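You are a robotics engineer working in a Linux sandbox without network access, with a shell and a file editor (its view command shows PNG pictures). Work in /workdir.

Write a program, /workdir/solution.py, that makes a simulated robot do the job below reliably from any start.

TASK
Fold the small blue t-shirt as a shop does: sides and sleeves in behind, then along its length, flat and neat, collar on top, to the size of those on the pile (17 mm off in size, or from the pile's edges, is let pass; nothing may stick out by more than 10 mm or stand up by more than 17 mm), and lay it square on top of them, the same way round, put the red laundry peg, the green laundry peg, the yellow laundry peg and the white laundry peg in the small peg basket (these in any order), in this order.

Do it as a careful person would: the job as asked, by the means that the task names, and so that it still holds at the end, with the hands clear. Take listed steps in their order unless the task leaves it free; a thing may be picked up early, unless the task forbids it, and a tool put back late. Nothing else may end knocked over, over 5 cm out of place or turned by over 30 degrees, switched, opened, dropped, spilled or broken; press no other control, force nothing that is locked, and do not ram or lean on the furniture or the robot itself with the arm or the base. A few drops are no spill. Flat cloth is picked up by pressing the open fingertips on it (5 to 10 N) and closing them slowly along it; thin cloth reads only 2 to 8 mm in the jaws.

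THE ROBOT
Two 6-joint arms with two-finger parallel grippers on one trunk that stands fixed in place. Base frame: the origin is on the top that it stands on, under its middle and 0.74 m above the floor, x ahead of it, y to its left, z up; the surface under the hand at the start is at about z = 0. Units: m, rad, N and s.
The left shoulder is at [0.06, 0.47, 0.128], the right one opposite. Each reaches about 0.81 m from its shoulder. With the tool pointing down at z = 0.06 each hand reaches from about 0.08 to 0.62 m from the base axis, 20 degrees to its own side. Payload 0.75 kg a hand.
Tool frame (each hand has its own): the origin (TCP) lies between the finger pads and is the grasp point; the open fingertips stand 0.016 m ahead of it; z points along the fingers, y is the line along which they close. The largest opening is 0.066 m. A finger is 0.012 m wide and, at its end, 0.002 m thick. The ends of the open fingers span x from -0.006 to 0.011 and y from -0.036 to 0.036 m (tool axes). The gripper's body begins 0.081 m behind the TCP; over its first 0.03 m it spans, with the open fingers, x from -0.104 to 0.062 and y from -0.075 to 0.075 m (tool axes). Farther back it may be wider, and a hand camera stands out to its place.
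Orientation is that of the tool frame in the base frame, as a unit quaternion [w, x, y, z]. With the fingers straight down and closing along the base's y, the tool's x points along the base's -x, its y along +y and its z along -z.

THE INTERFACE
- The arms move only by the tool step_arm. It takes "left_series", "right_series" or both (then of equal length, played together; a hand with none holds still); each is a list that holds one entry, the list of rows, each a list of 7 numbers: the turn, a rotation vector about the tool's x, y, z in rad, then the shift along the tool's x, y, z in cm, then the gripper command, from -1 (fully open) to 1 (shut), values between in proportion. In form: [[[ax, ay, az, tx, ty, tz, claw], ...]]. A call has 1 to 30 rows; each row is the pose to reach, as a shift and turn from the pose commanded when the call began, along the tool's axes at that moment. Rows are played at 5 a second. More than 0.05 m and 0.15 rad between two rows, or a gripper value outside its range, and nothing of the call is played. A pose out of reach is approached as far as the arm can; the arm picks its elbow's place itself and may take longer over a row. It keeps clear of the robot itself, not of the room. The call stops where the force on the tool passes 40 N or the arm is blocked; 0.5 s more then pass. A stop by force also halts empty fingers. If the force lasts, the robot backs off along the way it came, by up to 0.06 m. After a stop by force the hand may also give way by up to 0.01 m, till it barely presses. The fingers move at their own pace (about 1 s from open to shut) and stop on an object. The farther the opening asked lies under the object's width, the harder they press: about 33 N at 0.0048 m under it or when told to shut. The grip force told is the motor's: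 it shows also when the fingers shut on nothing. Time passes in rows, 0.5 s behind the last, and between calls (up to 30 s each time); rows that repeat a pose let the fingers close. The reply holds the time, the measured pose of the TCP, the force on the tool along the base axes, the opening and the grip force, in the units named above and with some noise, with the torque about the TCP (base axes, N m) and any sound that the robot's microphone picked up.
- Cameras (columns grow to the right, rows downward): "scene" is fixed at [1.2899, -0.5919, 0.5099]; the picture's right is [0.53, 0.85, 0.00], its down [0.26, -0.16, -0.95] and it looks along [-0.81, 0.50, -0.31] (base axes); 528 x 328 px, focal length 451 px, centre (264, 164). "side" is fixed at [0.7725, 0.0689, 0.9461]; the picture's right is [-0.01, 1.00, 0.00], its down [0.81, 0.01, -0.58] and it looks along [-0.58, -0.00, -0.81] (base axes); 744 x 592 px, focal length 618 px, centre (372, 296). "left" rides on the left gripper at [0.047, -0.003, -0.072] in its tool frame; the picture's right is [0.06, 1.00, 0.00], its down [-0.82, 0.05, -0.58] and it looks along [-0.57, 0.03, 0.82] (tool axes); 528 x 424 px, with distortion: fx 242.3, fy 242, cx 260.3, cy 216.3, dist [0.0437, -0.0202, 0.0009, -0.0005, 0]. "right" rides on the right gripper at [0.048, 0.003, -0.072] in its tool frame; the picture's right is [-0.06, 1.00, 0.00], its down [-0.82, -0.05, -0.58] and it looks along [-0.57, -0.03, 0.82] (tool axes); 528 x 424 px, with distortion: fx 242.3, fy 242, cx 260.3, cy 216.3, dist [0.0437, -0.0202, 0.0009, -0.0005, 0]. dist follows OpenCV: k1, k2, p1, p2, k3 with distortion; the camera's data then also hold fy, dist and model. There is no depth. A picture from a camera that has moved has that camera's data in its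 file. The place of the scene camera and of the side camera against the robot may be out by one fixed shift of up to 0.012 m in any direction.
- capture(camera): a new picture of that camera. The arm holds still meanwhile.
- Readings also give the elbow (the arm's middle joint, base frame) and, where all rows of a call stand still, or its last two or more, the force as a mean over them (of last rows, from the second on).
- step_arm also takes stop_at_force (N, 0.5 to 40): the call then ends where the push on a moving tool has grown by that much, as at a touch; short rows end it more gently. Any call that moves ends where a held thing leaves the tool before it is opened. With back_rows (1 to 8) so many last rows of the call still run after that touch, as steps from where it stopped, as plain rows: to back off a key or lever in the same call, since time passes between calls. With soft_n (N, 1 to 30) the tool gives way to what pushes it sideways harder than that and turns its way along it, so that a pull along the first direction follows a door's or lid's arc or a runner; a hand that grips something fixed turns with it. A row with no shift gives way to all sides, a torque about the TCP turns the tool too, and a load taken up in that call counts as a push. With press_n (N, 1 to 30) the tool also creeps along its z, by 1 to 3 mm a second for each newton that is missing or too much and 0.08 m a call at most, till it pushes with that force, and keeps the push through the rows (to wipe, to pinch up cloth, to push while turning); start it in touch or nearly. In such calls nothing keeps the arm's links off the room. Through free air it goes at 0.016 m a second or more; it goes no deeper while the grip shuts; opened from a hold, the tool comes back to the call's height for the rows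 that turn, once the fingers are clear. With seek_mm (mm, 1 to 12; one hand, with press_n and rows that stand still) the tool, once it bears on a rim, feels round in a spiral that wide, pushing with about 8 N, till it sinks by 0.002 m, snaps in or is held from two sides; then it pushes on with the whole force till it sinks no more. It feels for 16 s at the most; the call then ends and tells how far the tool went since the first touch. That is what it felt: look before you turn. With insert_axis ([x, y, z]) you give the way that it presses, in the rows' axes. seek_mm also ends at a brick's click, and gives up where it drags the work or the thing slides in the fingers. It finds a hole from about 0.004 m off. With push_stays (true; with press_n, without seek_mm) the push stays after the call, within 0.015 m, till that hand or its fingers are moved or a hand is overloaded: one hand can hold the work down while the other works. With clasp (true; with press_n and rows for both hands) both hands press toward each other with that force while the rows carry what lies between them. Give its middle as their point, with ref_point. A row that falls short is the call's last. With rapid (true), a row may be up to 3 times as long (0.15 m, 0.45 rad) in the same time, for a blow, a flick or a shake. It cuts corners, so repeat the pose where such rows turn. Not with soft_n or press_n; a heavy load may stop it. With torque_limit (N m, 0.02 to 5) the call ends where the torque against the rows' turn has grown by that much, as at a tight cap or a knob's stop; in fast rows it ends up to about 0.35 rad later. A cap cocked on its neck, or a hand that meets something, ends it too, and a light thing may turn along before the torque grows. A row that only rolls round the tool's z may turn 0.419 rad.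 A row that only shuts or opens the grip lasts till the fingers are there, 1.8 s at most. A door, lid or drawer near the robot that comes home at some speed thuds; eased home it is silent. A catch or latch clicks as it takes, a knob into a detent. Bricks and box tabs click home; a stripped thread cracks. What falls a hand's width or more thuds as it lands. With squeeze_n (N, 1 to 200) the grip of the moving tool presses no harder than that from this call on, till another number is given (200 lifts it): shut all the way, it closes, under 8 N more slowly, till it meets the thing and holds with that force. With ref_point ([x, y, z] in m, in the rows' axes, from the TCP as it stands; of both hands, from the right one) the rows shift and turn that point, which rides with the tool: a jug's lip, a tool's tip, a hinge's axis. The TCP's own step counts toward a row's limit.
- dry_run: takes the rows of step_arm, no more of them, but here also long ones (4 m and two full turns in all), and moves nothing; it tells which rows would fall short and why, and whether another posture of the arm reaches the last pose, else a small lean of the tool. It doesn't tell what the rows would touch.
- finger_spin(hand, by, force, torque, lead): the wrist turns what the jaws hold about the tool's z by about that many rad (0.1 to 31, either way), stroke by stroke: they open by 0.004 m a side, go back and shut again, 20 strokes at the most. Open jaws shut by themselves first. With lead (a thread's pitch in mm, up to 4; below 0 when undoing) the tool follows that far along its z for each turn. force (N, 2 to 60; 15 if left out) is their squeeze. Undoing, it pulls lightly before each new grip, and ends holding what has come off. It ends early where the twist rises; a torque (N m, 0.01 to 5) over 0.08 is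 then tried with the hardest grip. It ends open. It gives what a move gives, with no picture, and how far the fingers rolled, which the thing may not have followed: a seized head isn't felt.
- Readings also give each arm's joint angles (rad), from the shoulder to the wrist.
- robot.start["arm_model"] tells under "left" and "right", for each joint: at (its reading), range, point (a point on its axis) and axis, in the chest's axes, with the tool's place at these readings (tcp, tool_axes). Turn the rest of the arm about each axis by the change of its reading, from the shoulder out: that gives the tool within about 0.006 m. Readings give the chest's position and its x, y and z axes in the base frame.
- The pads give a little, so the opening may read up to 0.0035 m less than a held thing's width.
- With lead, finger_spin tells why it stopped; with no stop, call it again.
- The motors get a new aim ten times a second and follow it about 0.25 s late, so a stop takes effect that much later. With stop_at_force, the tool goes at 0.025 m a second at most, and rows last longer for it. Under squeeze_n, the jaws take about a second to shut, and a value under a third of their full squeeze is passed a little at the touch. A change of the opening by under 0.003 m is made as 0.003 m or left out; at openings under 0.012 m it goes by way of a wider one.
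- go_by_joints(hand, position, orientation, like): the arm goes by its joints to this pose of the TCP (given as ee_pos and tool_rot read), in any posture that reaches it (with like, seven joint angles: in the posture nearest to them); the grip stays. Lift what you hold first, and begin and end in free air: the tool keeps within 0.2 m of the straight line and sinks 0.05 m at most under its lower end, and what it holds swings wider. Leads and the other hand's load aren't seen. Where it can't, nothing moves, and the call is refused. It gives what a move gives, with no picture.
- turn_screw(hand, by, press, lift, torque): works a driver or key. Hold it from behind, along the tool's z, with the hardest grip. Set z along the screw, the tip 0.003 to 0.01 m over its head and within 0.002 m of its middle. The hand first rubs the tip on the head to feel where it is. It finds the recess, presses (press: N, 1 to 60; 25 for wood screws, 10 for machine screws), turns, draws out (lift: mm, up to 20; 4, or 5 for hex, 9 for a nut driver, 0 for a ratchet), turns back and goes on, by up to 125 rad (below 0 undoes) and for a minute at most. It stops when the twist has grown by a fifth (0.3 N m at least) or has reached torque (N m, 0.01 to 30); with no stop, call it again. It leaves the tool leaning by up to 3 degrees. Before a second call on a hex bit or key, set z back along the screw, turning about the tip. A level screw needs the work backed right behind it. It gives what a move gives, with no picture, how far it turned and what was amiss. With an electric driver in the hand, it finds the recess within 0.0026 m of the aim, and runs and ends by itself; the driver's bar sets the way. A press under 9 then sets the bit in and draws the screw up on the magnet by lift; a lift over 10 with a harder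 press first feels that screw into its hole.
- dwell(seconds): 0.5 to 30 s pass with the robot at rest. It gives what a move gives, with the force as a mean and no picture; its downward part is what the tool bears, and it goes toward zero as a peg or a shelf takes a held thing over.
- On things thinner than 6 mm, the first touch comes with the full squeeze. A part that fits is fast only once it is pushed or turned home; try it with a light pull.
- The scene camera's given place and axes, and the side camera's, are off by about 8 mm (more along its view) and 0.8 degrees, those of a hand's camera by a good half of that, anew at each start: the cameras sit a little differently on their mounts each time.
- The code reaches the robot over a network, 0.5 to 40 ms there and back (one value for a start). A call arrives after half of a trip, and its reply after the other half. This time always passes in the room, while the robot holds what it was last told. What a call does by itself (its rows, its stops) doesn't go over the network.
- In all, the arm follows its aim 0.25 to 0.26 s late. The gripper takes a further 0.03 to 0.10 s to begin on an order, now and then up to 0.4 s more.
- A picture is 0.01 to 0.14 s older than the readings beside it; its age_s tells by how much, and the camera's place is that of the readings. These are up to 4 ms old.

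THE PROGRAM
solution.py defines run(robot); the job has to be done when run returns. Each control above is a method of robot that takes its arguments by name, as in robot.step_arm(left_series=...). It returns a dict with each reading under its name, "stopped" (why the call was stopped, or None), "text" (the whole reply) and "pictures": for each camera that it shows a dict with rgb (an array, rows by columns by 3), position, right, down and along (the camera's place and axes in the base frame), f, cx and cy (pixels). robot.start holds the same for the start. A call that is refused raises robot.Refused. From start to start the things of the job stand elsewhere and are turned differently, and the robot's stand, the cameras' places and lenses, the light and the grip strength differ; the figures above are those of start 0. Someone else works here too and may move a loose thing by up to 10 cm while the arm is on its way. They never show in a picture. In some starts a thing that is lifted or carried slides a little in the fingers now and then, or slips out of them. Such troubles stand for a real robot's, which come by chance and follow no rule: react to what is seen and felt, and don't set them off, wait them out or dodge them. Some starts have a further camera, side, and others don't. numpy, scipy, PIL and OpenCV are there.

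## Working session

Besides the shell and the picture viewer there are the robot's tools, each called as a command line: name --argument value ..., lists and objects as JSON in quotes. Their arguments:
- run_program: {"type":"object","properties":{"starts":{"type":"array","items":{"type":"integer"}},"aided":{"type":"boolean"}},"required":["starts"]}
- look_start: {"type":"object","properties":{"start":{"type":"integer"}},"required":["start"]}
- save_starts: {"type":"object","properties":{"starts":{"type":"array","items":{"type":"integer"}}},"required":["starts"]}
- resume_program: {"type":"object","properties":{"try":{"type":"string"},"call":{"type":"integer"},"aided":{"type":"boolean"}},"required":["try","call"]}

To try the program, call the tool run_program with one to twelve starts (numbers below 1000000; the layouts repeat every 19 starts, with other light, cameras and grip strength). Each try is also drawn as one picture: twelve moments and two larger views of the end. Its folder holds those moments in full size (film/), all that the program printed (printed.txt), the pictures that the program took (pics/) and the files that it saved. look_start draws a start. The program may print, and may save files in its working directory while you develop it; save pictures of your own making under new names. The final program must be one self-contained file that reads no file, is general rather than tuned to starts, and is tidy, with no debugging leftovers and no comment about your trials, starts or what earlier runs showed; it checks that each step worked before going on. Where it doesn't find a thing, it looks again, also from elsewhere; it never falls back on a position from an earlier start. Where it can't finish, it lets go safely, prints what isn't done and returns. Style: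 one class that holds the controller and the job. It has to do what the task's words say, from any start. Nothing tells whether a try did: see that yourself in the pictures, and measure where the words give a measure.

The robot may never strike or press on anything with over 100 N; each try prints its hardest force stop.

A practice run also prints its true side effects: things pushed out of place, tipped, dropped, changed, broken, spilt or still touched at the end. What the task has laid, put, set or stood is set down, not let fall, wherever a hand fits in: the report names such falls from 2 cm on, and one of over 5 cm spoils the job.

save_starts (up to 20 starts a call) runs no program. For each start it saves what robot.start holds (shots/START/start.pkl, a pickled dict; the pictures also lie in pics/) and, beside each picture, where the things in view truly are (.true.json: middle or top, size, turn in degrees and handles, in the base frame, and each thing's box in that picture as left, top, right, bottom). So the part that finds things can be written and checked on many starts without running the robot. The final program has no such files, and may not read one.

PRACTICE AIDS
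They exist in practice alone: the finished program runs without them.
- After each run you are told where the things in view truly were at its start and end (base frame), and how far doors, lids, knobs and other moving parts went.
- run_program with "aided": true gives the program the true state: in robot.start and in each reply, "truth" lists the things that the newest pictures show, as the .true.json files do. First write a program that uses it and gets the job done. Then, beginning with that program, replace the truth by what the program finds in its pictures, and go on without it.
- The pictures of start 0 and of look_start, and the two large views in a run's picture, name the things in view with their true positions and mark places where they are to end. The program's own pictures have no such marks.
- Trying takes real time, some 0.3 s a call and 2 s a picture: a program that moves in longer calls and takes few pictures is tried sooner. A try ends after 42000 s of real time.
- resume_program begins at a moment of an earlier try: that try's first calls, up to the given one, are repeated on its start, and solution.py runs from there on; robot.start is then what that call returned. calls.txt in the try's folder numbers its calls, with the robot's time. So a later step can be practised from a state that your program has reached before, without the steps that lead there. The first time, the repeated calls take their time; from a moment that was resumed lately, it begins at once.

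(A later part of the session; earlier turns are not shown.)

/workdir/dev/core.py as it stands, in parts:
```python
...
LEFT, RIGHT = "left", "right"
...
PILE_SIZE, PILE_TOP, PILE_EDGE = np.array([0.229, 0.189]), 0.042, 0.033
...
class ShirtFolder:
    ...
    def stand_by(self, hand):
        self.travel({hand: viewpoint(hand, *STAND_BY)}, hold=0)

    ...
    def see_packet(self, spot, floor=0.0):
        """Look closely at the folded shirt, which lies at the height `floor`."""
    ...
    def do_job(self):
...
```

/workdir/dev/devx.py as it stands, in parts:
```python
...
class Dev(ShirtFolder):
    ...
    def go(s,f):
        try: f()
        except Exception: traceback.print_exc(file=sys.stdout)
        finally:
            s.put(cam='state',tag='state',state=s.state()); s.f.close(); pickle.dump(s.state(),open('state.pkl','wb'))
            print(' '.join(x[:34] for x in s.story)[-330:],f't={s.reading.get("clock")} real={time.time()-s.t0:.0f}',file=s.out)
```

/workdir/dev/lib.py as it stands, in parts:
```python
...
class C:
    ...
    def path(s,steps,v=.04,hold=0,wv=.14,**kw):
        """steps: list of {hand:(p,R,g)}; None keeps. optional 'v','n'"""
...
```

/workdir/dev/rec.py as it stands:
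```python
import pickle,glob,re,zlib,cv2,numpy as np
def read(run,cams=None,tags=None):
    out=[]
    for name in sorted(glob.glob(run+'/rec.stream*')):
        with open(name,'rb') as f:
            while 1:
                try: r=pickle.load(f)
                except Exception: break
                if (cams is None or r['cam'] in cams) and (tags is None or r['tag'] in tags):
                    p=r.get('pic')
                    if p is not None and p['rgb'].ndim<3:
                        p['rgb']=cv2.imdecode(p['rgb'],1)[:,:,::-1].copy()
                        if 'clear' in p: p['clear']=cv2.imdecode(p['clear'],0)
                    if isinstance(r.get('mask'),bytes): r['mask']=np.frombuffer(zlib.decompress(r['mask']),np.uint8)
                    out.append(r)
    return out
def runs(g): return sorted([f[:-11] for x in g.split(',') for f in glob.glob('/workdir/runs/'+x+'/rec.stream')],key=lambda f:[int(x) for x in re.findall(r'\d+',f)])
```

run_program --starts '[118,122,127,137]' --aided true

```text
start 118: the program ran to its end; ended at 499 s after 438 calls; force stops 0; side effects: none; picture: runs/036_start118/film.png
truly, at the start (base frame, m): small blue t-shirt middle [0.237, 0.077, 0.033], its own corners (two of the hem, then the upper outer ends) [[0.242, 0.011, 0.002], [0.257, 0.041, 0.001], [0.209, 0.146, 0.001], [0.274, 0.003, 0.001]], the middle of its top edge [0.208, 0.028, 0.03], 21% lying open; red laundry peg middle [0.413, -0.315, 0.008], turned -35.0 degrees; small peg basket top [0.163, -0.274, 0.006], turned -90.0 degrees; green laundry peg middle [0.445, -0.25, 0.008], turned -179.0 degrees; yellow laundry peg middle [0.312, -0.277, 0.008], turned 157.0 degrees; white laundry peg middle [0.407, -0.107, 0.008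], turned 53.0 degrees; small peg basket middle [0.163, -0.274, 0.027], turned 90.0 degrees
truly, at the end (base frame, m): small blue t-shirt middle [0.233, 0.071, 0.032], its own corners (two of the hem, then the upper outer ends) [[0.235, 0.006, 0.002], [0.252, 0.035, 0.001], [0.209, 0.146, 0.001], [0.264, -0.007, 0.001]], the middle of its top edge [0.199, 0.027, 0.026], 21% lying open; red laundry peg middle [0.263, -0.473, 0.008], turned -89.0 degrees; small peg basket top [-0.081, -0.21, 0.006], turned -91.0 degrees; green laundry peg middle [0.334, -0.473, 0.008], turned 91.0 degrees; yellow laundry peg middle [0.3, -0.473, 0.008], turned 90.0 degrees; white laundry peg middle [0.372, -0.471, 0.008], turned -90.0 degrees; folded yellow t-shirt middle [0.353, 0.507, 0.031], turned 99.0 degrees; folded cream t-shirt middle [0.339, 0.498, 0.01], turned 99.0 degrees
make retu t=499.0 real=674

start 122: the program ran to its end; ended at 437 s after 364 calls; force stops 0; side effects: none; picture: runs/036_start122/film.png
truly, at the start (base frame, m): small blue t-shirt middle [0.199, 0.111, 0.033], its own corners (two of the hem, then the upper outer ends) [[0.196, 0.044, 0.002], [0.214, 0.072, 0.001], [0.181, 0.183, 0.001], [0.226, 0.032, 0.001]], the middle of its top edge [0.164, 0.066, 0.03], 21% lying open; red laundry peg middle [0.253, -0.361, 0.008], turned 163.0 degrees; small peg basket top [0.082, -0.247, 0.006], turned -100.0 degrees; green laundry peg middle [0.292, -0.22, 0.008], turned 157.0 degrees; yellow laundry peg middle [0.419, -0.056, 0.008], turned -94.0 degrees; white laundry peg middle [0.298, -0.025, 0.008], turned -98.0 degrees; folded yellow t-shirt middle [0.299, 0.395, 0.031], turned 87.0 degrees; folded cream t-shirt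 middle [0.289, 0.395, 0.01], turned 84.0 degrees; small peg basket middle [0.082, -0.247, 0.027], turned 80.0 degrees
truly, at the end (base frame, m): small blue t-shirt middle [0.193, 0.087, 0.031], its own corners (two of the hem, then the upper outer ends) [[0.194, 0.025, 0.002], [0.214, 0.053, 0.001], [0.185, 0.155, 0.003], [0.222, 0.011, 0.001]], the middle of its top edge [0.16, 0.048, 0.017], 20% lying open; red laundry peg middle [0.258, -0.475, 0.008], turned 88.0 degrees; small peg basket top [-0.089, -0.199, 0.006], turned -107.0 degrees; green laundry peg middle [0.291, -0.474, 0.008], turned 90.0 degrees; yellow laundry peg middle [0.327, -0.474, 0.008], turned 92.0 degrees; white laundry peg middle [0.361, -0.474, 0.008], turned 88.0 degrees; folded yellow t-shirt middle [0.31, 0.388, 0.031], turned 90.0 degrees; folded cream t-shirt middle [0.306, 0.388, 0.01], turned 90.0 degrees
make retu t=437.0 real=644

start 127: the program ran to its end; ended at 537 s after 457 calls; force stops 0; side effects: none; picture: runs/036_start127/film.png
truly, at the start (base frame, m): small blue t-shirt middle [0.231, 0.169, 0.033], its own corners (two of the hem, then the upper outer ends) [[0.243, 0.104, 0.002], [0.254, 0.135, 0.001], [0.195, 0.235, 0.001], [0.276, 0.099, 0.001]], the middle of its top edge [0.207, 0.118, 0.031], 21% lying open; red laundry peg middle [0.454, -0.224, 0.008], turned -32.0 degrees; small peg basket top [0.183, -0.258, 0.006], turned -123.0 degrees; green laundry peg middle [0.37, -0.282, 0.008], turned -54.0 degrees; yellow laundry peg middle [0.351, -0.118, 0.008], turned 71.0 degrees; white laundry peg middle [0.388, -0.017, 0.008], turned -139.0 degrees; small peg basket middle [0.183, -0.258, 0.027], turned 57.0 degrees
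truly, at the end (base frame, m): small blue t-shirt middle [0.282, 0.223, 0.019], its own corners (two of the hem, then the upper outer ends) [[0.233, 0.135, 0.002], [0.265, 0.144, 0.001], [0.299, 0.353, 0.001], [0.254, 0.101, 0.012]], the middle of its top edge [0.243, 0.204, 0.003], 31% lying open; red laundry peg middle [0.286, -0.477, 0.008], turned -89.0 degrees; small peg basket top [-0.083, -0.223, 0.006], turned -114.0 degrees; green laundry peg middle [0.25, -0.473, 0.008], turned -91.0 degrees; yellow laundry peg middle [0.324, -0.476, 0.008], turned -91.0 degrees; white laundry peg middle [0.357, -0.472, 0.008], turned 89.0 degrees; folded yellow t-shirt middle [0.353, 0.502, 0.031], turned 92.0 degrees; folded cream t-shirt middle [0.345, 0.501, 0.01], turned 90.0 degrees
make retu t=537.0 real=1015

start 137: the program ran to its end; ended at 506 s after 436 calls; force stops 0; side effects: none; picture: runs/036_start137/film.png
truly, at the start (base frame, m): small blue t-shirt middle [0.237, 0.077, 0.033], its own corners (two of the hem, then the upper outer ends) [[0.242, 0.011, 0.002], [0.257, 0.041, 0.001], [0.209, 0.146, 0.001], [0.274, 0.003, 0.001]], the middle of its top edge [0.208, 0.028, 0.03], 21% lying open; red laundry peg middle [0.413, -0.316, 0.008], turned -35.0 degrees; small peg basket top [0.163, -0.274, 0.006], turned -90.0 degrees; green laundry peg middle [0.445, -0.25, 0.008], turned -179.0 degrees; yellow laundry peg middle [0.312, -0.277, 0.008], turned 157.0 degrees; white laundry peg middle [0.407, -0.107, 0.008], turned 53.0 degrees; small peg basket middle [0.163, -0.274, 0.027], turned 90.0 degrees
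truly, at the end (base frame, m): small blue t-shirt middle [0.233, 0.069, 0.032], its own corners (two of the hem, then the upper outer ends) [[0.234, 0.005, 0.002], [0.251, 0.034, 0.001], [0.209, 0.146, 0.001], [0.262, -0.01, 0.001]], the middle of its top edge [0.198, 0.026, 0.026], 21% lying open; red laundry peg middle [0.264, -0.474, 0.008], turned -92.0 degrees; small peg basket top [-0.081, -0.212, 0.006], turned -91.0 degrees; green laundry peg middle [0.333, -0.471, 0.008], turned 91.0 degrees; yellow laundry peg middle [0.298, -0.474, 0.008], turned 92.0 degrees; white laundry peg middle [0.37, -0.471, 0.008], turned -89.0 degrees; folded yellow t-shirt middle [0.352, 0.507, 0.031], turned 100.0 degrees; folded cream t-shirt middle [0.338, 0.499, 0.01], turned 99.0 degrees
make retu t=506.1 real=682
```

```bash
cd /workdir; python dev/t39.py '036_start118' 0 30 | cut -c1-190;  python dev/t39.py '036_start127' 4 30 | cut -c1-190; grep -h "<< pile" runs/036_start1*/log.txt | awk 'NR==1' ; for r in runs/036*; do grep "<< pile" $r/log.txt | sed -n '1p;$p'; done
```

```text
118
  [0,-10 l z 31(4) 5(6) 3(8) 3(14) 4(-7) 3(-3) 4(-3) 6(-4) 6(-4) 5(-4) 6(-5) 4(-5) 4(-3) 5(-3) 5(-4) 8(-7) -> [386,346]@2.6 cream[-13,-3]
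  [0,-10 l z 29(5) 6(6) 3(5) 3(14) 5(-9) 5(-4) 5(-5) 5(-4) 5(-4) 5(-3) 4(3) 5(3) 5(2) 9(-7) -> [387,235]@2.3 cream[-13,-2]
  [1000, l z 31(6) 3(6) 3(18) 4(-9) 4(5) 5(1) 5(3) 5(3) 4(2) 6(2) 11(-6) -> [439,236]@1.4 cream[-11,-2]
  [0,-10 l z 29(5) 6(4) 3(8) 2(14) 3(-8) 5(-0) 6(1) 4(3) 4(2) 6(3) 5(3) 4(3) 3(3) 6(0) 4(2) 4(-4) -> [444,75]@2.5 cream[-12,-2]
  [0,-10 l z 29(5) 4(5) 3(12) 4(-7) 2(5) 4(2) 5(2) 4(1) 6(2) 5(1) 5(1) 5(-3) -> [448,0]@2.7 cream[-13,-3]
  [0,100 r z 29(4) 6(4) 5(6) 5(8) 5(-5) 7(2) 6(3) 7(3) 8(2) 8(1) 7(1) 6(1) 5(-4) -> [438,92]@16.0 cream[-11,-3]
  [0,100 r z 26(4) 6(4) 4(8) 4(10) 4(-5) 4(2) 7(-0) 5(-0) 6(1) 8(1) 7(1) 6(0) 4(-1) -> [432,183]@-1.2 cream[-11,2]
  [0,100 r z 29(5) 8(3) 7(6) 7(8) 7(10) 7(-2) 9(3) 11(2) 8(3) 8(2) 9(4) 7(-4) -> [431,223]@-1.9 cream[-11,1]
  [0,100 l z 26(6) 3(5) 1(14) 2(-2) 1(-2) 1(1) 1(-1) 4(-3) 5(-2) 12(-1) -> [434,262]@-1.3 cream[-12,2]
  [0,100 l z 25(5) 1(4) 0(8) -1(14) 0(-0) -1(1) -1(0) -1(-3) 4(-2) 0(-3) 2(-3) 4(-4) 11(-0) -> [416,366]@24.0 cream[-10,2]
  [0,100 l z 25(5) 2(5) 0(4) 0(12) 1(-5) 0(-2) 0(-3) 4(-3) 3(-3) 3(-3) 6(-3) 2(-4) 6(1) -> [395,462]@-0.5 cream[-13,2]
  [0,-10 l z 30(6) 4(4) 3(10) 3(-7) 3(-3) 4(-4) 4(-3) 5(-4) 7(1) 5(1) 4(1) 11(0) -> [380,371]@-16.4 cream[-11,2]
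  [0,-10 l z 29(5) 4(6) 2(8) 2(14) 3(-8) 3(-4) 6(-4) 5(-5) 4(-4) 6(-5) 6(-4) 6(-4) 8(-8) -> [366,280]@2.6 cream[-14,-3]
  [0,100 l z 25(5) 4(5) 0(7) 0(9) 0(-7) 0(-4) 1(-4) 4(-3) 2(-3) 3(-4) 3(-3) 3(-3) 4(-4) 1(-4) 3(-3) 6(1) -> [361,444]@-1.3 cream[-13,1]
  [0,100 l z 31(4) 3(5) 3(16) 2(-6) 3(-2) 3(-4) 6(-4) 5(-4) 5(-4) 6(-1) 7(1) -> [356,505]@10.2 cream[-15,-7]
127
  [0,-10 l z 30(4) 5(12) 5(-6) 7(3) 7(2) 7(2) 8(1) 8(1) 7(1) 6(-5) -> [451,65]@-2.7 cream[-9,1]
  [0,-10 l z 27(4) 6(5) 5(11) 8(-6) 9(2) 8(2) 9(1) 7(2) 7(2) 7(2) 5(-3) -> [451,0]@2.4 cream[-11,-2]
  [0,100 r z 29(4) 8(5) 8(9) 8(-6) 11(3) 11(1) 11(4) 9(2) 11(2) 9(2) 10(-0) 8(-5) -> [443,91]@16.9 cream[-11,-3]
  [0,100 r z 26(5) 7(10) 7(-5) 10(2) 9(1) 9(1) 7(-1) 12(1) 7(1) 8(1) 7(-2) -> [440,180]@0.3 cream[-10,3]
  [0,100 r z 28(3) 9(5) 8(9) 8(-4) 11(3) 11(1) 10(1) 10(1) 9(-4) -> [439,198]@0.4 cream[-11,3]
  [0,100 l z 25(5) 3(3) 2(12) 8(-5) 3(1) 3(0) 3(-1) 4(-3) 6(-2) 6(-3) 15(-1) -> [443,263]@-1.7 cream[-13,-1]
  [0,100 l z 23(3) 2(4) 2(7) 2(10) 3(-5) 1(-0) 2(-2) 2(-4) 5(-4) 5(-3) 6(-4) 5(-3) 16(-0) -> [429,366]@23.5 cream[-11,0]
  [0,100 l z 27(4) 4(4) 2(8) 6(-5) 2(-1) 2(-2) 2(-3) 8(-4) 6(-4) 5(-4) 6(-4) 11(1) -> [409,456]@-1.0 cream[-13,1]
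  [0,-10 l z 29(5) 6(5) 6(11) 8(-6) 6(-2) 7(-3) 9(-4) 12(2) 8(2) 8(2) 9(2) 13(1) -> [390,370]@-22.2 cream[-11,-2]
  [0,-10 l z 30(5) 6(6) 6(14) 8(-7) 6(-4) 8(-4) 8(-3) 9(-4) 8(-4) 9(-5) 9(-5) 13(-7) -> [373,282]@2.6 cream[-16,-2]
  [0,100 l z 27(4) 5(9) 6(-7) 5(-2) 5(-3) 7(-4) 8(-4) 7(-3) 9(-4) 9(-4) 8(-3) 7(-4) 15(2) -> [372,436]@-5.3 cream[-14,3]
  [0,100 l z 30(5) 5(7) 5(12) 8(-6) 5(-4) 7(-4) 8(-4) 8(-4) 7(-4) 8(-5) 14(1) -> [380,502]@-0.0 cream[-14,0]
  [-1000 l z 15(4) 10(3) 3(-2) 5(-3) 8(-3) 9(-3) 16(0) -> [360,502]@3.2 cream[-8,-1]
<< pile frame[368,506]@11.5 ('[365,508,31]', 11.0)
<< pile frame[368,506]@11.5 ('[365,508,31]', 11.0)
<< pile frame[356,505]@10.2 ('[353,507,31]', 9.0)
<< pile frame[303,395]@-1.5 ('[299,395,31]', -3.0)
<< pile frame[314,387]@1.5 ('[310,388,31]', 0.0)
<< pile frame[355,498]@4.1 ('[349,497,31]', 2.0)
<< pile frame[360,502]@3.2 ('[353,502,31]', 2.0)
<< pile frame[369,506]@11.4 ('[365,508,31]', 11.0)
<< pile frame[357,505]@10.0 ('[352,507,31]', 10.0)
```

```bash
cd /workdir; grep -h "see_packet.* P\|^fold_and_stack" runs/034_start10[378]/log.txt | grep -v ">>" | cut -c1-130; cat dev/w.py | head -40
```

```text
<< see_packet1 Pframe[169,-6]@2.7 [231,169] heights[21,30,39,48,52] out2 True
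<< see_packet2 Pframe[170,-4]@2.5 [233,172] heights[18,26,30,32,32] out3 True
fold_and_stack: it is not of the pile's size
<< see_packet3 Pframe[163,-9]@0.2 [229,172] heights[21,28,33,34,36] out4 True
<< see_packet4 Pframe[164,-8]@0.6 [230,174] heights[20,24,28,32,32] out5 True
fold_and_stack: it is not of the pile's size
<< see_packet1 Pframe[173,3]@2.2 [233,172] heights[20,28,34,39,39] out2 True
<< see_packet2 Pframe[174,3]@1.6 [232,172] heights[18,24,30,33,34] out2 True
<< see_packet3 Pframe[174,3]@1.9 [233,172] heights[18,26,30,30,32] out2 True
fold_and_stack: it is not of the pile's size
<< see_packet4 Pframe[176,-5]@-1.5 [233,183] heights[20,26,33,38,38] out6 True
<< see_packet5 Pframe[178,-4]@-1.8 [233,184] heights[18,24,28,32,32] out6 True
<< see_packet6 Pframe[178,-4]@-1.7 [232,184] heights[18,24,28,32,32] out6 True
<< see_packet7 Pframe[438,-6]@4.4 [232,199] heights[56,64,72,76,76] out16 True
<< see_packet8 Pframe[439,-6]@4.5 [232,200] heights[56,63,68,70,72] out13 True
fold_and_stack: something sticks out
fold_and_stack: the fingertips are too high to push the whole pile
fold_and_stack: the move ended early (stopped in row 3 (left hand): the force on the tool passed its limit at 40 N (the readings a
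fold_and_stack: the move ended early (stopped in row 2 (left hand): the force on the tool passed its limit at 42 N (the readings a
fold_and_stack: the move ended early (stopped in row 3 (left hand): the force on the tool passed its limit at 40 N (the readings a
<< see_packet1 Pframe[182,-2]@-1.2 [227,172] heights[20,32,42,46,49] out4 True
<< see_packet2 Pframe[180,-2]@-1.0 [231,173] heights[18,28,34,36,38] out3 True
<< see_packet3 Pframe[179,-1]@-0.2 [232,174] heights[20,27,30,33,33] out3 True
fold_and_stack: it is not of the pile's size
<< see_packet4 Pframe[177,4]@-3.8 [230,175] heights[21,30,39,51,54] out2 True
fold_and_stack: the move ended early (out of reach)
<< see_packet5 Pframe[180,11]@2.3 [229,177] heights[23,32,36,40,42] out4 True
# w.py size run-glob tag:cam[:f|z<radius>],.. [cols] : crops of recorded pictures around the shirt
import sys;sys.path.insert(0,'/workdir/dev')
from v import *
import pickle,re,rec as REC
size=int(sys.argv[1]); tags=sys.argv[3].split(','); ims=[]
runs=REC.runs(sys.argv[2])
for f in runs:
    rec=REC.read(f,('side','img'),[t.split(':')[0] for t in tags])
    for t in tags:
        tag,*m=t.split(':'); cam='side'; r=[r for r in rec if r['tag']==tag and r['cam']==cam]
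        if not r: ims.append(np.zeros((size,size,3),np.uint8)); continue
        p=r[-1]['pic']; T=r[-1]['truth'].get('small blue t-shirt'); c=np.array(T['centre'] if T else [.29,0,0.])
        rad=float(m[0][1:]) if m and m[0][0]=='z' else .27
        if m and m[0]=='p': c=np.array((r[-1]['truth'].get('folded yellow t-shirt') or {'centre':[.3,.42,.04]})['centre']); rad=.18
        if m and m[0]=='f': i=cv2.resize(p['rgb'],(size,size*p['rgb'].shape[0]//p['rgb'].shape[1]),interpolation=cv2.INTER_AREA)
        else:
            if cam=='img':
                if not m: c=np.array([.29,0]); rad=.3
                u=np.array([(c[1]+.66)/.0015,(c[0]+.2)/.0015]); rr=rad/.0015
            else: u=project(p,c); rr=rad*p['f']/np.linalg.norm(c-p['position'])
            k=size/(2*rr); src=cv2.GaussianBlur(p['rgb'],(0,0),.35/k) if k<.8 else p['rgb']
            i=cv2.warpAffine(src,np.array([[k,0,size/2-k*u[0]],[0,k,size/2-k*u[1]]]),(size,size),flags=cv2.INTER_CUBIC)
        i=i[:,:,::-1].copy(); cv2.putText(i,f[14:].replace('start','')+' '+tag,(3,14),0,.45,(0,0,255),1); ims.append(i)
mont(ims,int(sys.argv[4]) if len(sys.argv)>4 else len(tags),'/workdir/dev/a.png')
```

```bash
cd /workdir; python dev/w.py 330 '034_start107' packet6:z.17,lay_on_pile1:z.17,stack2:z.17; cp dev/a.png dev/b.png;  python dev/w.py 300 '034_start10[01245]' stack1:z.17,return_pile1:z.19 4 
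```

```text
(no output)
```

View /workdir/dev/b.png

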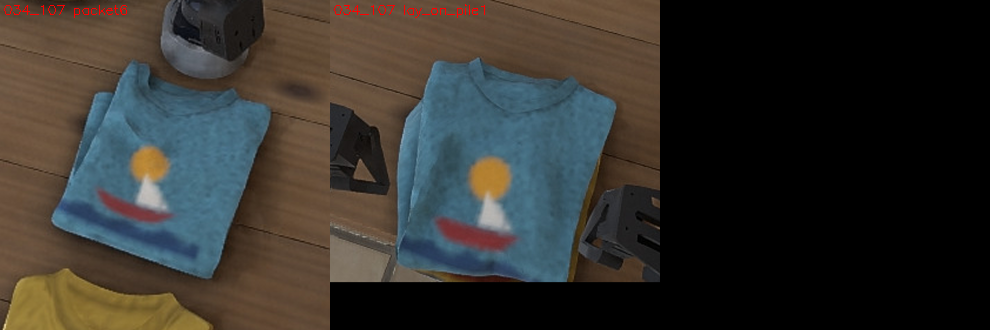

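View /workdir/dev/a.png

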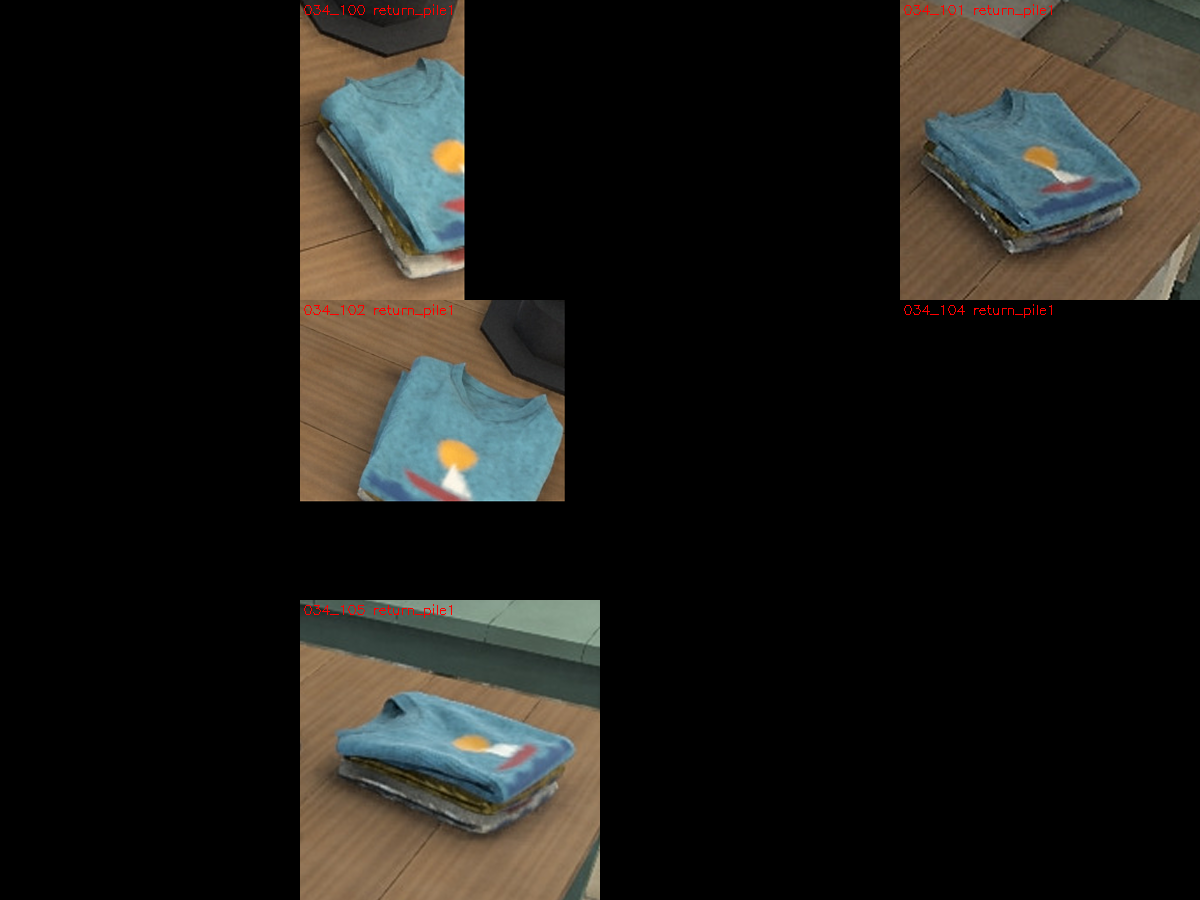

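```bash
cd /workdir; cp -r dev/parts dev/parts_037; cat > solution.py <<'EOF'
import sys; sys.path.insert(0,'/workdir/dev')
from devx import *
def run(robot):
    c=Dev(robot); c.cap=10000
    def job():
        c.do_job()
        if c.stacked: c.see_packet(c.pile[2],PILE_TOP); c.stand_by(LEFT)
    c.go(job)
EOF
df -h /workdir | tail -1; du -sh runs
```

```text
/dev/vda        252G  5.3G   76G   7% /
3.8G	runs
```

run_program --starts '[138,139,140,141,142,143,144,145,146,147,148,149]' --aided true

```text
start 138: the program ran to its end; ended at 864 s after 689 calls; force stops 0; side effects: none; picture: runs/037_start138/film.png
truly, at the start (base frame, m): small blue t-shirt middle [0.328, 0.038, 0.033], its own corners (two of the hem, then the upper outer ends) [[0.343, -0.027, 0.002], [0.353, 0.005, 0.001], [0.29, 0.102, 0.001], [0.376, -0.031, 0.001]], the middle of its top edge [0.307, -0.015, 0.03], 21% lying open; red laundry peg middle [0.331, -0.476, 0.008], turned -37.0 degrees; small peg basket top [0.107, -0.212, 0.006], turned -65.0 degrees; green laundry peg middle [0.42, -0.399, 0.008], turned 154.0 degrees; yellow laundry peg middle [0.277, -0.331, 0.008], turned -86.0 degrees; white laundry peg middle [0.416, -0.293, 0.008], turned 114.0 degrees; folded yellow t-shirt middle [0.303, 0.367, 0.031], turned 90.0 degrees; folded cream t-shirt middle [0.293, 0.364, 0.01], turned 87.0 degrees; small peg basket middle [0.107, -0.212, 0.027], turned 115.0 degrees
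truly, at the end (base frame, m): small blue t-shirt middle [0.326, 0.362, 0.054], its own corners (two of the hem, then the upper outer ends) [[0.251, 0.335, 0.048], [0.248, 0.414, 0.047], [0.274, 0.315, 0.065], [0.324, 0.348, 0.047]], the middle of its top edge [0.209, 0.365, 0.043], 28% lying open; red laundry peg middle [0.067, -0.217, 0.014], turned 90.0 degrees; small peg basket top [0.108, -0.212, 0.006], turned -71.0 degrees; green laundry peg middle [0.093, -0.214, 0.014], turned -90.0 degrees; yellow laundry peg middle [0.112, -0.213, 0.014], turned -92.0 degrees; white laundry peg middle [0.139, -0.215, 0.014], turned -91.0 degrees; folded yellow t-shirt middle [0.316, 0.359, 0.031], turned 92.0 degrees; folded cream t-shirt middle [0.311, 0.358, 0.01], turned 92.0 degrees; small peg basket middle [0.108, -0.212, 0.027], turned 109.0 degrees
make | tip ends side hem fold fold turn fold smoo fetc lay_ smoo retu stow t=863.9 real=3512

start 139: the program ran to its end; ended at 913 s after 702 calls; force stops 0; side effects: none; picture: runs/037_start139/film.png
truly, at the start (base frame, m): small blue t-shirt middle [0.294, 0.206, 0.033], its own corners (two of the hem, then the upper outer ends) [[0.309, 0.141, 0.002], [0.319, 0.173, 0.001], [0.256, 0.27, 0.001], [0.342, 0.137, 0.001]], the middle of its top edge [0.273, 0.153, 0.031], 21% lying open; red laundry peg middle [0.392, -0.358, 0.008], turned 178.0 degrees; small peg basket top [0.207, -0.194, 0.006], turned -74.0 degrees; green laundry peg middle [0.435, -0.269, 0.008], turned -174.0 degrees; yellow laundry peg middle [0.433, -0.178, 0.008], turned -12.0 degrees; white laundry peg middle [0.424, 0.032, 0.008], turned -179.0 degrees; small peg basket middle [0.207, -0.194, 0.027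], turned 106.0 degrees
truly, at the end (base frame, m): small blue t-shirt middle [0.33, 0.56, 0.054], its own corners (two of the hem, then the upper outer ends) [[0.257, 0.58, 0.051], [0.269, 0.617, 0.051], [0.337, 0.541, 0.05], [0.29, 0.626, 0.061]], the middle of its top edge [0.224, 0.62, 0.043], 28% lying open; red laundry peg middle [0.165, -0.194, 0.014], turned -91.0 degrees; small peg basket top [0.204, -0.192, 0.006], turned -70.0 degrees; green laundry peg middle [0.187, -0.197, 0.014], turned -95.0 degrees; yellow laundry peg middle [0.211, -0.194, 0.014], turned 90.0 degrees; white laundry peg middle [0.237, -0.194, 0.014], turned 89.0 degrees; small peg basket middle [0.204, -0.192, 0.027], turned 110.0 degrees; folded yellow t-shirt middle [0.32, 0.569, 0.031], turned 65.0 degrees; folded cream t-shirt middle [0.315, 0.568, 0.01], turned 68.0 degrees
make | tip ends !pinch:the fingers are empty ends tips hem fold fold turn fold smoo fetc lay_ smoo retu stow t=912.5 real=3490

start 140: the program ran to its end; ended at 2495 s after 1909 calls; force stops 0; side effects: none; picture: runs/037_start140/film.png
truly, at the start (base frame, m): small blue t-shirt middle [0.302, 0.192, 0.033], its own corners (two of the hem, then the upper outer ends) [[0.31, 0.127, 0.002], [0.323, 0.157, 0.001], [0.27, 0.26, 0.001], [0.342, 0.12, 0.001]], the middle of its top edge [0.275, 0.142, 0.031], 20% lying open; red laundry peg middle [0.283, -0.188, 0.008], turned -127.0 degrees; small peg basket top [0.135, -0.188, 0.006], turned -95.0 degrees; green laundry peg middle [0.424, -0.253, 0.008], turned 171.0 degrees; yellow laundry peg middle [0.457, -0.17, 0.008], turned 161.0 degrees; white laundry peg middle [0.418, 0.057, 0.008], turned -70.0 degrees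; small peg basket middle [0.135, -0.188, 0.027], turned 85.0 degrees; folded yellow t-shirt middle [0.337, 0.403, 0.031], turned 89.0 degrees; folded cream t-shirt middle [0.327, 0.401, 0.01], turned 86.0 degrees
truly, at the end (base frame, m): small blue t-shirt middle [0.351, 0.401, 0.054], its own corners (two of the hem, then the upper outer ends) [[0.274, 0.366, 0.05], [0.269, 0.427, 0.05], [0.337, 0.444, 0.05], [0.302, 0.461, 0.065]], the middle of its top edge [0.23, 0.394, 0.043], 28% lying open; red laundry peg middle [0.091, -0.187, 0.014], turned -92.0 degrees; small peg basket top [0.133, -0.183, 0.006], turned -106.0 degrees; green laundry peg middle [0.116, -0.185, 0.014], turned -89.0 degrees; yellow laundry peg middle [0.142, -0.181, 0.014], turned -92.0 degrees; white laundry peg middle [0.167, -0.18, 0.014], turned 91.0 degrees; folded yellow t-shirt middle [0.338, 0.4, 0.031], turned 90.0 degrees; folded cream t-shirt middle [0.331, 0.399, 0.01], turned 89.0 degrees; small peg basket middle [0.133, -0.183, 0.027], turned 74.0 degrees
/workdir/dev/core.py:675: RuntimeWarning: Mean of empty slice.
  return tip, unit(tip - points[np.linalg.norm(points - tip, axis=1) < 0.045].mean(0))
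  ret = um.true_divide(
he fingers are empty tip ends side side tip ends tips hem fold side fold fold turn !pinch:the move ended early (stopp turn fold smoo fetc lay_ smoo !something sticks out, its front i | clea retu tip ends tip ends side fold tip ends tips hem fold fold turn !pinch:the move ended early (stopp turn fold smoo fetc lay_ smoo retu stow t=2494.9 real=9220

start 141: the program ran to its end; ended at 927 s after 723 calls; force stops 0; side effects: none; picture: runs/037_start141/film.png
truly, at the start (base frame, m): small blue t-shirt middle [0.199, 0.111, 0.033], its own corners (two of the hem, then the upper outer ends) [[0.196, 0.044, 0.002], [0.214, 0.072, 0.001], [0.181, 0.183, 0.001], [0.226, 0.032, 0.001]], the middle of its top edge [0.164, 0.066, 0.03], 21% lying open; red laundry peg middle [0.253, -0.361, 0.008], turned 163.0 degrees; small peg basket top [0.082, -0.247, 0.006], turned -100.0 degrees; green laundry peg middle [0.292, -0.22, 0.008], turned 157.0 degrees; yellow laundry peg middle [0.419, -0.056, 0.008], turned -94.0 degrees; white laundry peg middle [0.298, -0.025, 0.008], turned -98.0 degrees; small peg basket middle [0.082, -0.247, 0.027], turned 80.0 degrees; folded yellow t-shirt middle [0.299, 0.395, 0.031], turned 87.0 degrees; folded cream t-shirt middle [0.289, 0.395, 0.01], turned 84.0 degrees
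truly, at the end (base frame, m): small blue t-shirt middle [0.321, 0.395, 0.054], its own corners (two of the hem, then the upper outer ends) [[0.236, 0.365, 0.047], [0.256, 0.431, 0.051], [0.246, 0.365, 0.059], [0.34, 0.426, 0.05]], the middle of its top edge [0.199, 0.376, 0.043], 27% lying open; red laundry peg middle [0.037, -0.245, 0.014], turned -92.0 degrees; small peg basket top [0.079, -0.244, 0.006], turned -106.0 degrees; green laundry peg middle [0.062, -0.249, 0.014], turned -87.0 degrees; yellow laundry peg middle [0.086, -0.247, 0.014], turned -92.0 degrees; white laundry peg middle [0.112, -0.25, 0.014], turned -89.0 degrees; folded yellow t-shirt middle [0.307, 0.395, 0.031], turned 87.0 degrees; folded cream t-shirt middle [0.3, 0.398, 0.01], turned 86.0 degrees; small peg basket middle [0.079, -0.244, 0.027], turned 74.0 degrees
make | tip ends !pinch:the fingers are empty ends tips hem fold fold turn fold smoo fetc lay_ smoo retu stow t=926.7 real=5198

start 142: the program ran to its end; ended at 940 s after 751 calls; force stops 0; side effects: none; picture: runs/037_start142/film.png
truly, at the start (base frame, m): small blue t-shirt middle [0.337, 0.1, 0.033], its own corners (two of the hem, then the upper outer ends) [[0.356, 0.036, 0.002], [0.364, 0.068, 0.001], [0.295, 0.161, 0.001], [0.389, 0.034, 0.001]], the middle of its top edge [0.319, 0.046, 0.031], 21% lying open; red laundry peg middle [0.473, -0.392, 0.008], turned 24.0 degrees; small peg basket top [0.215, -0.223, 0.006], turned -52.0 degrees; green laundry peg middle [0.413, -0.3, 0.008], turned 178.0 degrees; yellow laundry peg middle [0.394, -0.145, 0.008], turned -72.0 degrees; white laundry peg middle [0.47, -0.069, 0.008], turned 77.0 degrees; small peg basket middle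 [0.215, -0.223, 0.027], turned 128.0 degrees
truly, at the end (base frame, m): small blue t-shirt middle [0.349, 0.592, 0.055], its own corners (two of the hem, then the upper outer ends) [[0.266, 0.555, 0.051], [0.278, 0.616, 0.045], [0.297, 0.543, 0.068], [0.38, 0.59, 0.05]], the middle of its top edge [0.243, 0.543, 0.043], 26% lying open; red laundry peg middle [0.17, -0.238, 0.014], turned 92.0 degrees; small peg basket top [0.214, -0.235, 0.006], turned -34.0 degrees; green laundry peg middle [0.194, -0.239, 0.014], turned -88.0 degrees; yellow laundry peg middle [0.216, -0.24, 0.014], turned -91.0 degrees; white laundry peg middle [0.244, -0.239, 0.014], turned 91.0 degrees; small peg basket middle [0.214, -0.235, 0.027], turned 146.0 degrees; folded yellow t-shirt middle [0.336, 0.589, 0.031], turned 102.0 degrees; folded cream t-shirt middle [0.326, 0.58, 0.01], turned 100.0 degrees
make | tip ends !pinch:the fingers are empty ends hem fold fold turn fold smoo fetc lay_ smoo retu stow t=940.4 real=3612

start 143: the program ran to its end; ended at 890 s after 680 calls; force stops 0; side effects: none; picture: runs/037_start143/film.png
truly, at the start (base frame, m): small blue t-shirt middle [0.313, 0.108, 0.033], its own corners (two of the hem, then the upper outer ends) [[0.311, 0.042, 0.002], [0.328, 0.07, 0.001], [0.292, 0.18, 0.001], [0.342, 0.03, 0.001]], the middle of its top edge [0.279, 0.062, 0.03], 20% lying open; red laundry peg middle [0.351, -0.359, 0.008], turned 96.0 degrees; small peg basket top [0.2, -0.183, 0.006], turned -80.0 degrees; green laundry peg middle [0.423, -0.276, 0.008], turned 152.0 degrees; yellow laundry peg middle [0.414, -0.206, 0.008], turned -173.0 degrees; white laundry peg middle [0.441, -0.11, 0.008], turned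 -152.0 degrees; small peg basket middle [0.2, -0.183, 0.027], turned 100.0 degrees
truly, at the end (base frame, m): small blue t-shirt middle [0.345, 0.522, 0.054], its own corners (two of the hem, then the upper outer ends) [[0.269, 0.532, 0.047], [0.286, 0.597, 0.048], [0.375, 0.523, 0.046], [0.301, 0.586, 0.065]], the middle of its top edge [0.227, 0.566, 0.045], 28% lying open; red laundry peg middle [0.153, -0.18, 0.014], turned 90.0 degrees; small peg basket top [0.196, -0.181, 0.006], turned -71.0 degrees; green laundry peg middle [0.177, -0.182, 0.014], turned -91.0 degrees; yellow laundry peg middle [0.201, -0.182, 0.014], turned -91.0 degrees; white laundry peg middle [0.228, -0.182, 0.014], turned -90.0 degrees; folded yellow t-shirt middle [0.333, 0.524, 0.031], turned 69.0 degrees; folded cream t-shirt middle [0.329, 0.528, 0.01], turned 68.0 degrees; small peg basket middle [0.196, -0.181, 0.027], turned 109.0 degrees
!calibrate:the move ended early (s make | tip ends side hem fold fold turn fold smoo fetc lay_ smoo retu stow t=890.5 real=3005

start 144: the program ran to its end; ended at 1014 s after 809 calls; force stops 0; side effects: none; picture: runs/037_start144/film.png
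truly, at the start (base frame, m): small blue t-shirt middle [0.278, 0.207, 0.033], its own corners (two of the hem, then the upper outer ends) [[0.253, 0.145, 0.002], [0.279, 0.166, 0.001], [0.284, 0.281, 0.001], [0.278, 0.123, 0.001]], the middle of its top edge [0.231, 0.176, 0.03], 21% lying open; red laundry peg middle [0.431, -0.376, 0.008], turned -166.0 degrees; small peg basket top [0.16, -0.257, 0.006], turned -103.0 degrees; green laundry peg middle [0.375, -0.272, 0.008], turned -67.0 degrees; yellow laundry peg middle [0.439, -0.156, 0.008], turned -151.0 degrees; white laundry peg middle [0.319, -0.145, 0.008], turned -82.0 degrees; small peg basket middle [0.16, -0.257, 0.027], turned 77.0 degrees
truly, at the end (base frame, m): small blue t-shirt middle [0.33, 0.468, 0.054], its own corners (two of the hem, then the upper outer ends) [[0.25, 0.417, 0.049], [0.239, 0.484, 0.05], [0.318, 0.479, 0.046], [0.292, 0.522, 0.06]], the middle of its top edge [0.22, 0.433, 0.043], 27% lying open; red laundry peg middle [0.118, -0.261, 0.014], turned -89.0 degrees; small peg basket top [0.159, -0.256, 0.006], turned -107.0 degrees; green laundry peg middle [0.14, -0.26, 0.014], turned -92.0 degrees; yellow laundry peg middle [0.164, -0.257, 0.014], turned 90.0 degrees; white laundry peg middle [0.19, -0.257, 0.014], turned 89.0 degrees; folded yellow t-shirt middle [0.32, 0.462, 0.031], turned 104.0 degrees; folded cream t-shirt middle [0.312, 0.452, 0.01], turned 104.0 degrees; small peg basket middle [0.159, -0.256, 0.027], turned 73.0 degrees
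make | tip ends side fold fold turn !pinch:the fingers are empty turn !pinch:the fingers are empty turn !pinch:the fingers are empty turn fold smoo fetc lay_ smoo retu stow t=1014.0 real=3590

start 145: the program ran to its end; ended at 2105 s after 1630 calls; force stops 0; side effects: none; picture: runs/037_start145/film.png
truly, at the start (base frame, m): small blue t-shirt middle [0.258, 0.165, 0.033], its own corners (two of the hem, then the upper outer ends) [[0.25, 0.099, 0.002], [0.27, 0.126, 0.001], [0.244, 0.238, 0.001], [0.28, 0.084, 0.001]], the middle of its top edge [0.22, 0.123, 0.031], 20% lying open; red laundry peg middle [0.393, -0.415, 0.008], turned -17.0 degrees; small peg basket top [0.218, -0.185, 0.006], turned -98.0 degrees; green laundry peg middle [0.439, -0.294, 0.008], turned 53.0 degrees; yellow laundry peg middle [0.476, -0.22, 0.008], turned -164.0 degrees; white laundry peg middle [0.459, -0.026, 0.008], turned 100.0 degrees; small peg basket middle [0.218, -0.185, 0.027], turned 82.0 degrees
truly, at the end (base frame, m): small blue t-shirt middle [0.33, 0.529, 0.055], its own corners (two of the hem, then the upper outer ends) [[0.247, 0.49, 0.047], [0.247, 0.57, 0.055], [0.338, 0.557, 0.05], [0.285, 0.588, 0.062]], the middle of its top edge [0.215, 0.538, 0.043], 26% lying open; red laundry peg middle [0.177, -0.188, 0.014], turned 90.0 degrees; small peg basket top [0.218, -0.185, 0.006], turned -106.0 degrees; green laundry peg middle [0.201, -0.185, 0.014], turned 91.0 degrees; yellow laundry peg middle [0.226, -0.186, 0.014], turned 91.0 degrees; white laundry peg middle [0.252, -0.187, 0.014], turned 90.0 degrees; folded yellow t-shirt middle [0.321, 0.528, 0.031], turned 90.0 degrees; folded cream t-shirt middle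 [0.314, 0.528, 0.01], turned 88.0 degrees; small peg basket middle [0.218, -0.185, 0.027], turned 74.0 degrees
 smoo fetc lay_ smoo !something sticks out | clea retu tip ends tip ends side tip ends side hem tip ends !pinch:the fingers are empty ends hem !pinch:the fingers are empty side side tip ends tips !pinch:the fingers are empty tips side !spread_shirt:the shirt does not c | side hem fold fold turn fold smoo fetc lay_ smoo retu stow t=2104.6 real=8021

start 146: the program ran to its end; ended at 923 s after 710 calls; force stops 0; side effects: none; picture: runs/037_start146/film.png
truly, at the start (base frame, m): small blue t-shirt middle [0.231, 0.169, 0.033], its own corners (two of the hem, then the upper outer ends) [[0.243, 0.104, 0.002], [0.254, 0.135, 0.001], [0.195, 0.235, 0.001], [0.276, 0.099, 0.001]], the middle of its top edge [0.207, 0.118, 0.031], 21% lying open; red laundry peg middle [0.454, -0.224, 0.008], turned -32.0 degrees; small peg basket top [0.183, -0.258, 0.006], turned -123.0 degrees; green laundry peg middle [0.37, -0.282, 0.008], turned -54.0 degrees; yellow laundry peg middle [0.351, -0.118, 0.008], turned 71.0 degrees; white laundry peg middle [0.388, -0.016, 0.008], turned -139.0 degrees; small peg basket middle [0.183, -0.258, 0.027], turned 57.0 degrees
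truly, at the end (base frame, m): small blue t-shirt middle [0.361, 0.502, 0.054], its own corners (two of the hem, then the upper outer ends) [[0.283, 0.475, 0.048], [0.288, 0.529, 0.05], [0.295, 0.449, 0.063], [0.38, 0.504, 0.046]], the middle of its top edge [0.239, 0.495, 0.043], 27% lying open; red laundry peg middle [0.138, -0.264, 0.014], turned 90.0 degrees; small peg basket top [0.182, -0.264, 0.006], turned -107.0 degrees; green laundry peg middle [0.162, -0.264, 0.014], turned 91.0 degrees; yellow laundry peg middle [0.186, -0.264, 0.014], turned 91.0 degrees; white laundry peg middle [0.214, -0.264, 0.014], turned -91.0 degrees; folded yellow t-shirt middle [0.352, 0.502, 0.031], turned 93.0 degrees; small peg basket middle [0.182, -0.264, 0.027], turned 73.0 degrees; folded cream t-shirt middle [0.341, 0.5, 0.01], turned 91.0 degrees
make | tip ends side hem fold fold turn fold smoo fetc lay_ smoo retu stow t=923.3 real=3416

start 147: the program ran to its end; ended at 1841 s after 1491 calls; force stops 0; side effects: none; picture: runs/037_start147/film.png
truly, at the start (base frame, m): small blue t-shirt middle [0.272, 0.182, 0.033], its own corners (two of the hem, then the upper outer ends) [[0.285, 0.117, 0.002], [0.296, 0.148, 0.001], [0.235, 0.247, 0.001], [0.318, 0.113, 0.001]], the middle of its top edge [0.25, 0.13, 0.03], 21% lying open; red laundry peg middle [0.386, -0.334, 0.008], turned 48.0 degrees; small peg basket top [0.177, -0.234, 0.006], turned -63.0 degrees; green laundry peg middle [0.469, -0.187, 0.008], turned 11.0 degrees; yellow laundry peg middle [0.352, -0.23, 0.008], turned 52.0 degrees; white laundry peg middle [0.401, -0.119, 0.008], turned -167.0 degrees; small peg basket middle [0.177, -0.234, 0.027], turned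 117.0 degrees
truly, at the end (base frame, m): small blue t-shirt middle [0.335, 0.584, 0.054], its own corners (two of the hem, then the upper outer ends) [[0.255, 0.567, 0.052], [0.27, 0.619, 0.05], [0.26, 0.545, 0.064], [0.347, 0.561, 0.05]], the middle of its top edge [0.216, 0.598, 0.043], 27% lying open; red laundry peg middle [0.129, -0.232, 0.014], turned 92.0 degrees; small peg basket top [0.173, -0.229, 0.006], turned -70.0 degrees; green laundry peg middle [0.152, -0.231, 0.014], turned 89.0 degrees; yellow laundry peg middle [0.176, -0.228, 0.014], turned 91.0 degrees; white laundry peg middle [0.202, -0.234, 0.014], turned 90.0 degrees; small peg basket middle [0.173, -0.229, 0.027], turned 110.0 degrees; folded yellow t-shirt middle [0.322, 0.589, 0.031], turned 84.0 degrees; folded cream t-shirt middle [0.315, 0.593, 0.01], turned 82.0 degrees
make | tip ends hem fold fold turn fold smoo fetc lay_ smoo !it is not of the pile's size, som | clea retu tip ends tip ends tips !pinch:the fingers are empty side side tip !pinch:the fingers are empty tip ends side hem fold fold turn fold smoo fetc lay_ smoo retu stow t=1841.1 real=7063

start 148: the program ran to its end; ended at 894 s after 706 calls; force stops 0; side effects: none; picture: runs/037_start148/film.png
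truly, at the start (base frame, m): small blue t-shirt middle [0.255, 0.1, 0.033], its own corners (two of the hem, then the upper outer ends) [[0.256, 0.034, 0.002], [0.272, 0.063, 0.001], [0.232, 0.171, 0.001], [0.287, 0.023, 0.001]], the middle of its top edge [0.223, 0.054, 0.031], 21% lying open; red laundry peg middle [0.206, -0.41, 0.008], turned 52.0 degrees; small peg basket top [0.111, -0.248, 0.006], turned -82.0 degrees; green laundry peg middle [0.352, -0.405, 0.008], turned 150.0 degrees; yellow laundry peg middle [0.332, -0.185, 0.008], turned 141.0 degrees; white laundry peg middle [0.344, -0.305, 0.008], turned 79.0 degrees; folded yellow t-shirt middle [0.297, 0.403, 0.031], turned 86.0 degrees; folded cream t-shirt middle [0.287, 0.404, 0.01], turned 83.0 degrees; small peg basket middle [0.111, -0.248, 0.027], turned 98.0 degrees
truly, at the end (base frame, m): small blue t-shirt middle [0.317, 0.393, 0.054], its own corners (two of the hem, then the upper outer ends) [[0.229, 0.37, 0.053], [0.245, 0.427, 0.048], [0.252, 0.359, 0.062], [0.354, 0.367, 0.051]], the middle of its top edge [0.195, 0.38, 0.043], 28% lying open; red laundry peg middle [0.069, -0.246, 0.014], turned 88.0 degrees; small peg basket top [0.11, -0.244, 0.006], turned -70.0 degrees; green laundry peg middle [0.092, -0.243, 0.014], turned -92.0 degrees; yellow laundry peg middle [0.118, -0.247, 0.014], turned -89.0 degrees; white laundry peg middle [0.147, -0.251, 0.014], turned 91.0 degrees; folded yellow t-shirt middle [0.304, 0.397, 0.031], turned 86.0 degrees; folded cream t-shirt middle [0.298, 0.402, 0.01], turned 86.0 degrees; small peg basket middle [0.11, -0.244, 0.027], turned 110.0 degrees
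make | tip ends hem fold fold turn fold smoo fetc lay_ smoo retu stow t=893.7 real=5378

start 149: the program ran to its end; ended at 1700 s after 1303 calls; force stops 0; side effects: none; picture: runs/037_start149/film.png
truly, at the start (base frame, m): small blue t-shirt middle [0.203, 0.155, 0.033], its own corners (two of the hem, then the upper outer ends) [[0.183, 0.091, 0.002], [0.207, 0.114, 0.001], [0.202, 0.229, 0.001], [0.21, 0.072, 0.001]], the middle of its top edge [0.158, 0.12, 0.03], 20% lying open; red laundry peg middle [0.314, -0.333, 0.008], turned 53.0 degrees; small peg basket top [0.191, -0.117, 0.006], turned -52.0 degrees; green laundry peg middle [0.404, -0.247, 0.008], turned -86.0 degrees; yellow laundry peg middle [0.474, -0.208, 0.008], turned 111.0 degrees; white laundry peg middle [0.39, -0.015, 0.008], turned -35.0 degrees; small peg basket middle [0.191, -0.117, 0.027], turned 128.0 degrees; folded yellow t-shirt middle [0.307, 0.403, 0.031], turned 75.0 degrees; folded cream t-shirt middle [0.297, 0.403, 0.01], turned 72.0 degrees
truly, at the end (base frame, m): small blue t-shirt middle [0.322, 0.399, 0.054], its own corners (two of the hem, then the upper outer ends) [[0.237, 0.405, 0.052], [0.26, 0.452, 0.048], [0.242, 0.367, 0.063], [0.349, 0.396, 0.046]], the middle of its top edge [0.205, 0.398, 0.043], 26% lying open; red laundry peg middle [0.155, -0.128, 0.014], turned 91.0 degrees; small peg basket top [0.193, -0.129, 0.006], turned -34.0 degrees; green laundry peg middle [0.178, -0.134, 0.014], turned -90.0 degrees; yellow laundry peg middle [0.204, -0.13, 0.014], turned 90.0 degrees; white laundry peg middle [0.229, -0.127, 0.014], turned 90.0 degrees; folded yellow t-shirt middle [0.311, 0.402, 0.031], turned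 75.0 degrees; folded cream t-shirt middle [0.306, 0.407, 0.01], turned 75.0 degrees; small peg basket middle [0.193, -0.129, 0.027], turned 146.0 degrees
make | tip ends side tip ends side side fold fold turn fold smoo fetc lay_ smoo !it is not square on the pile | clea retu tip tip tip ends tips tip ends hem fold fold turn fold smoo fetc lay_ smoo retu stow t=1699.9 real=6416
```

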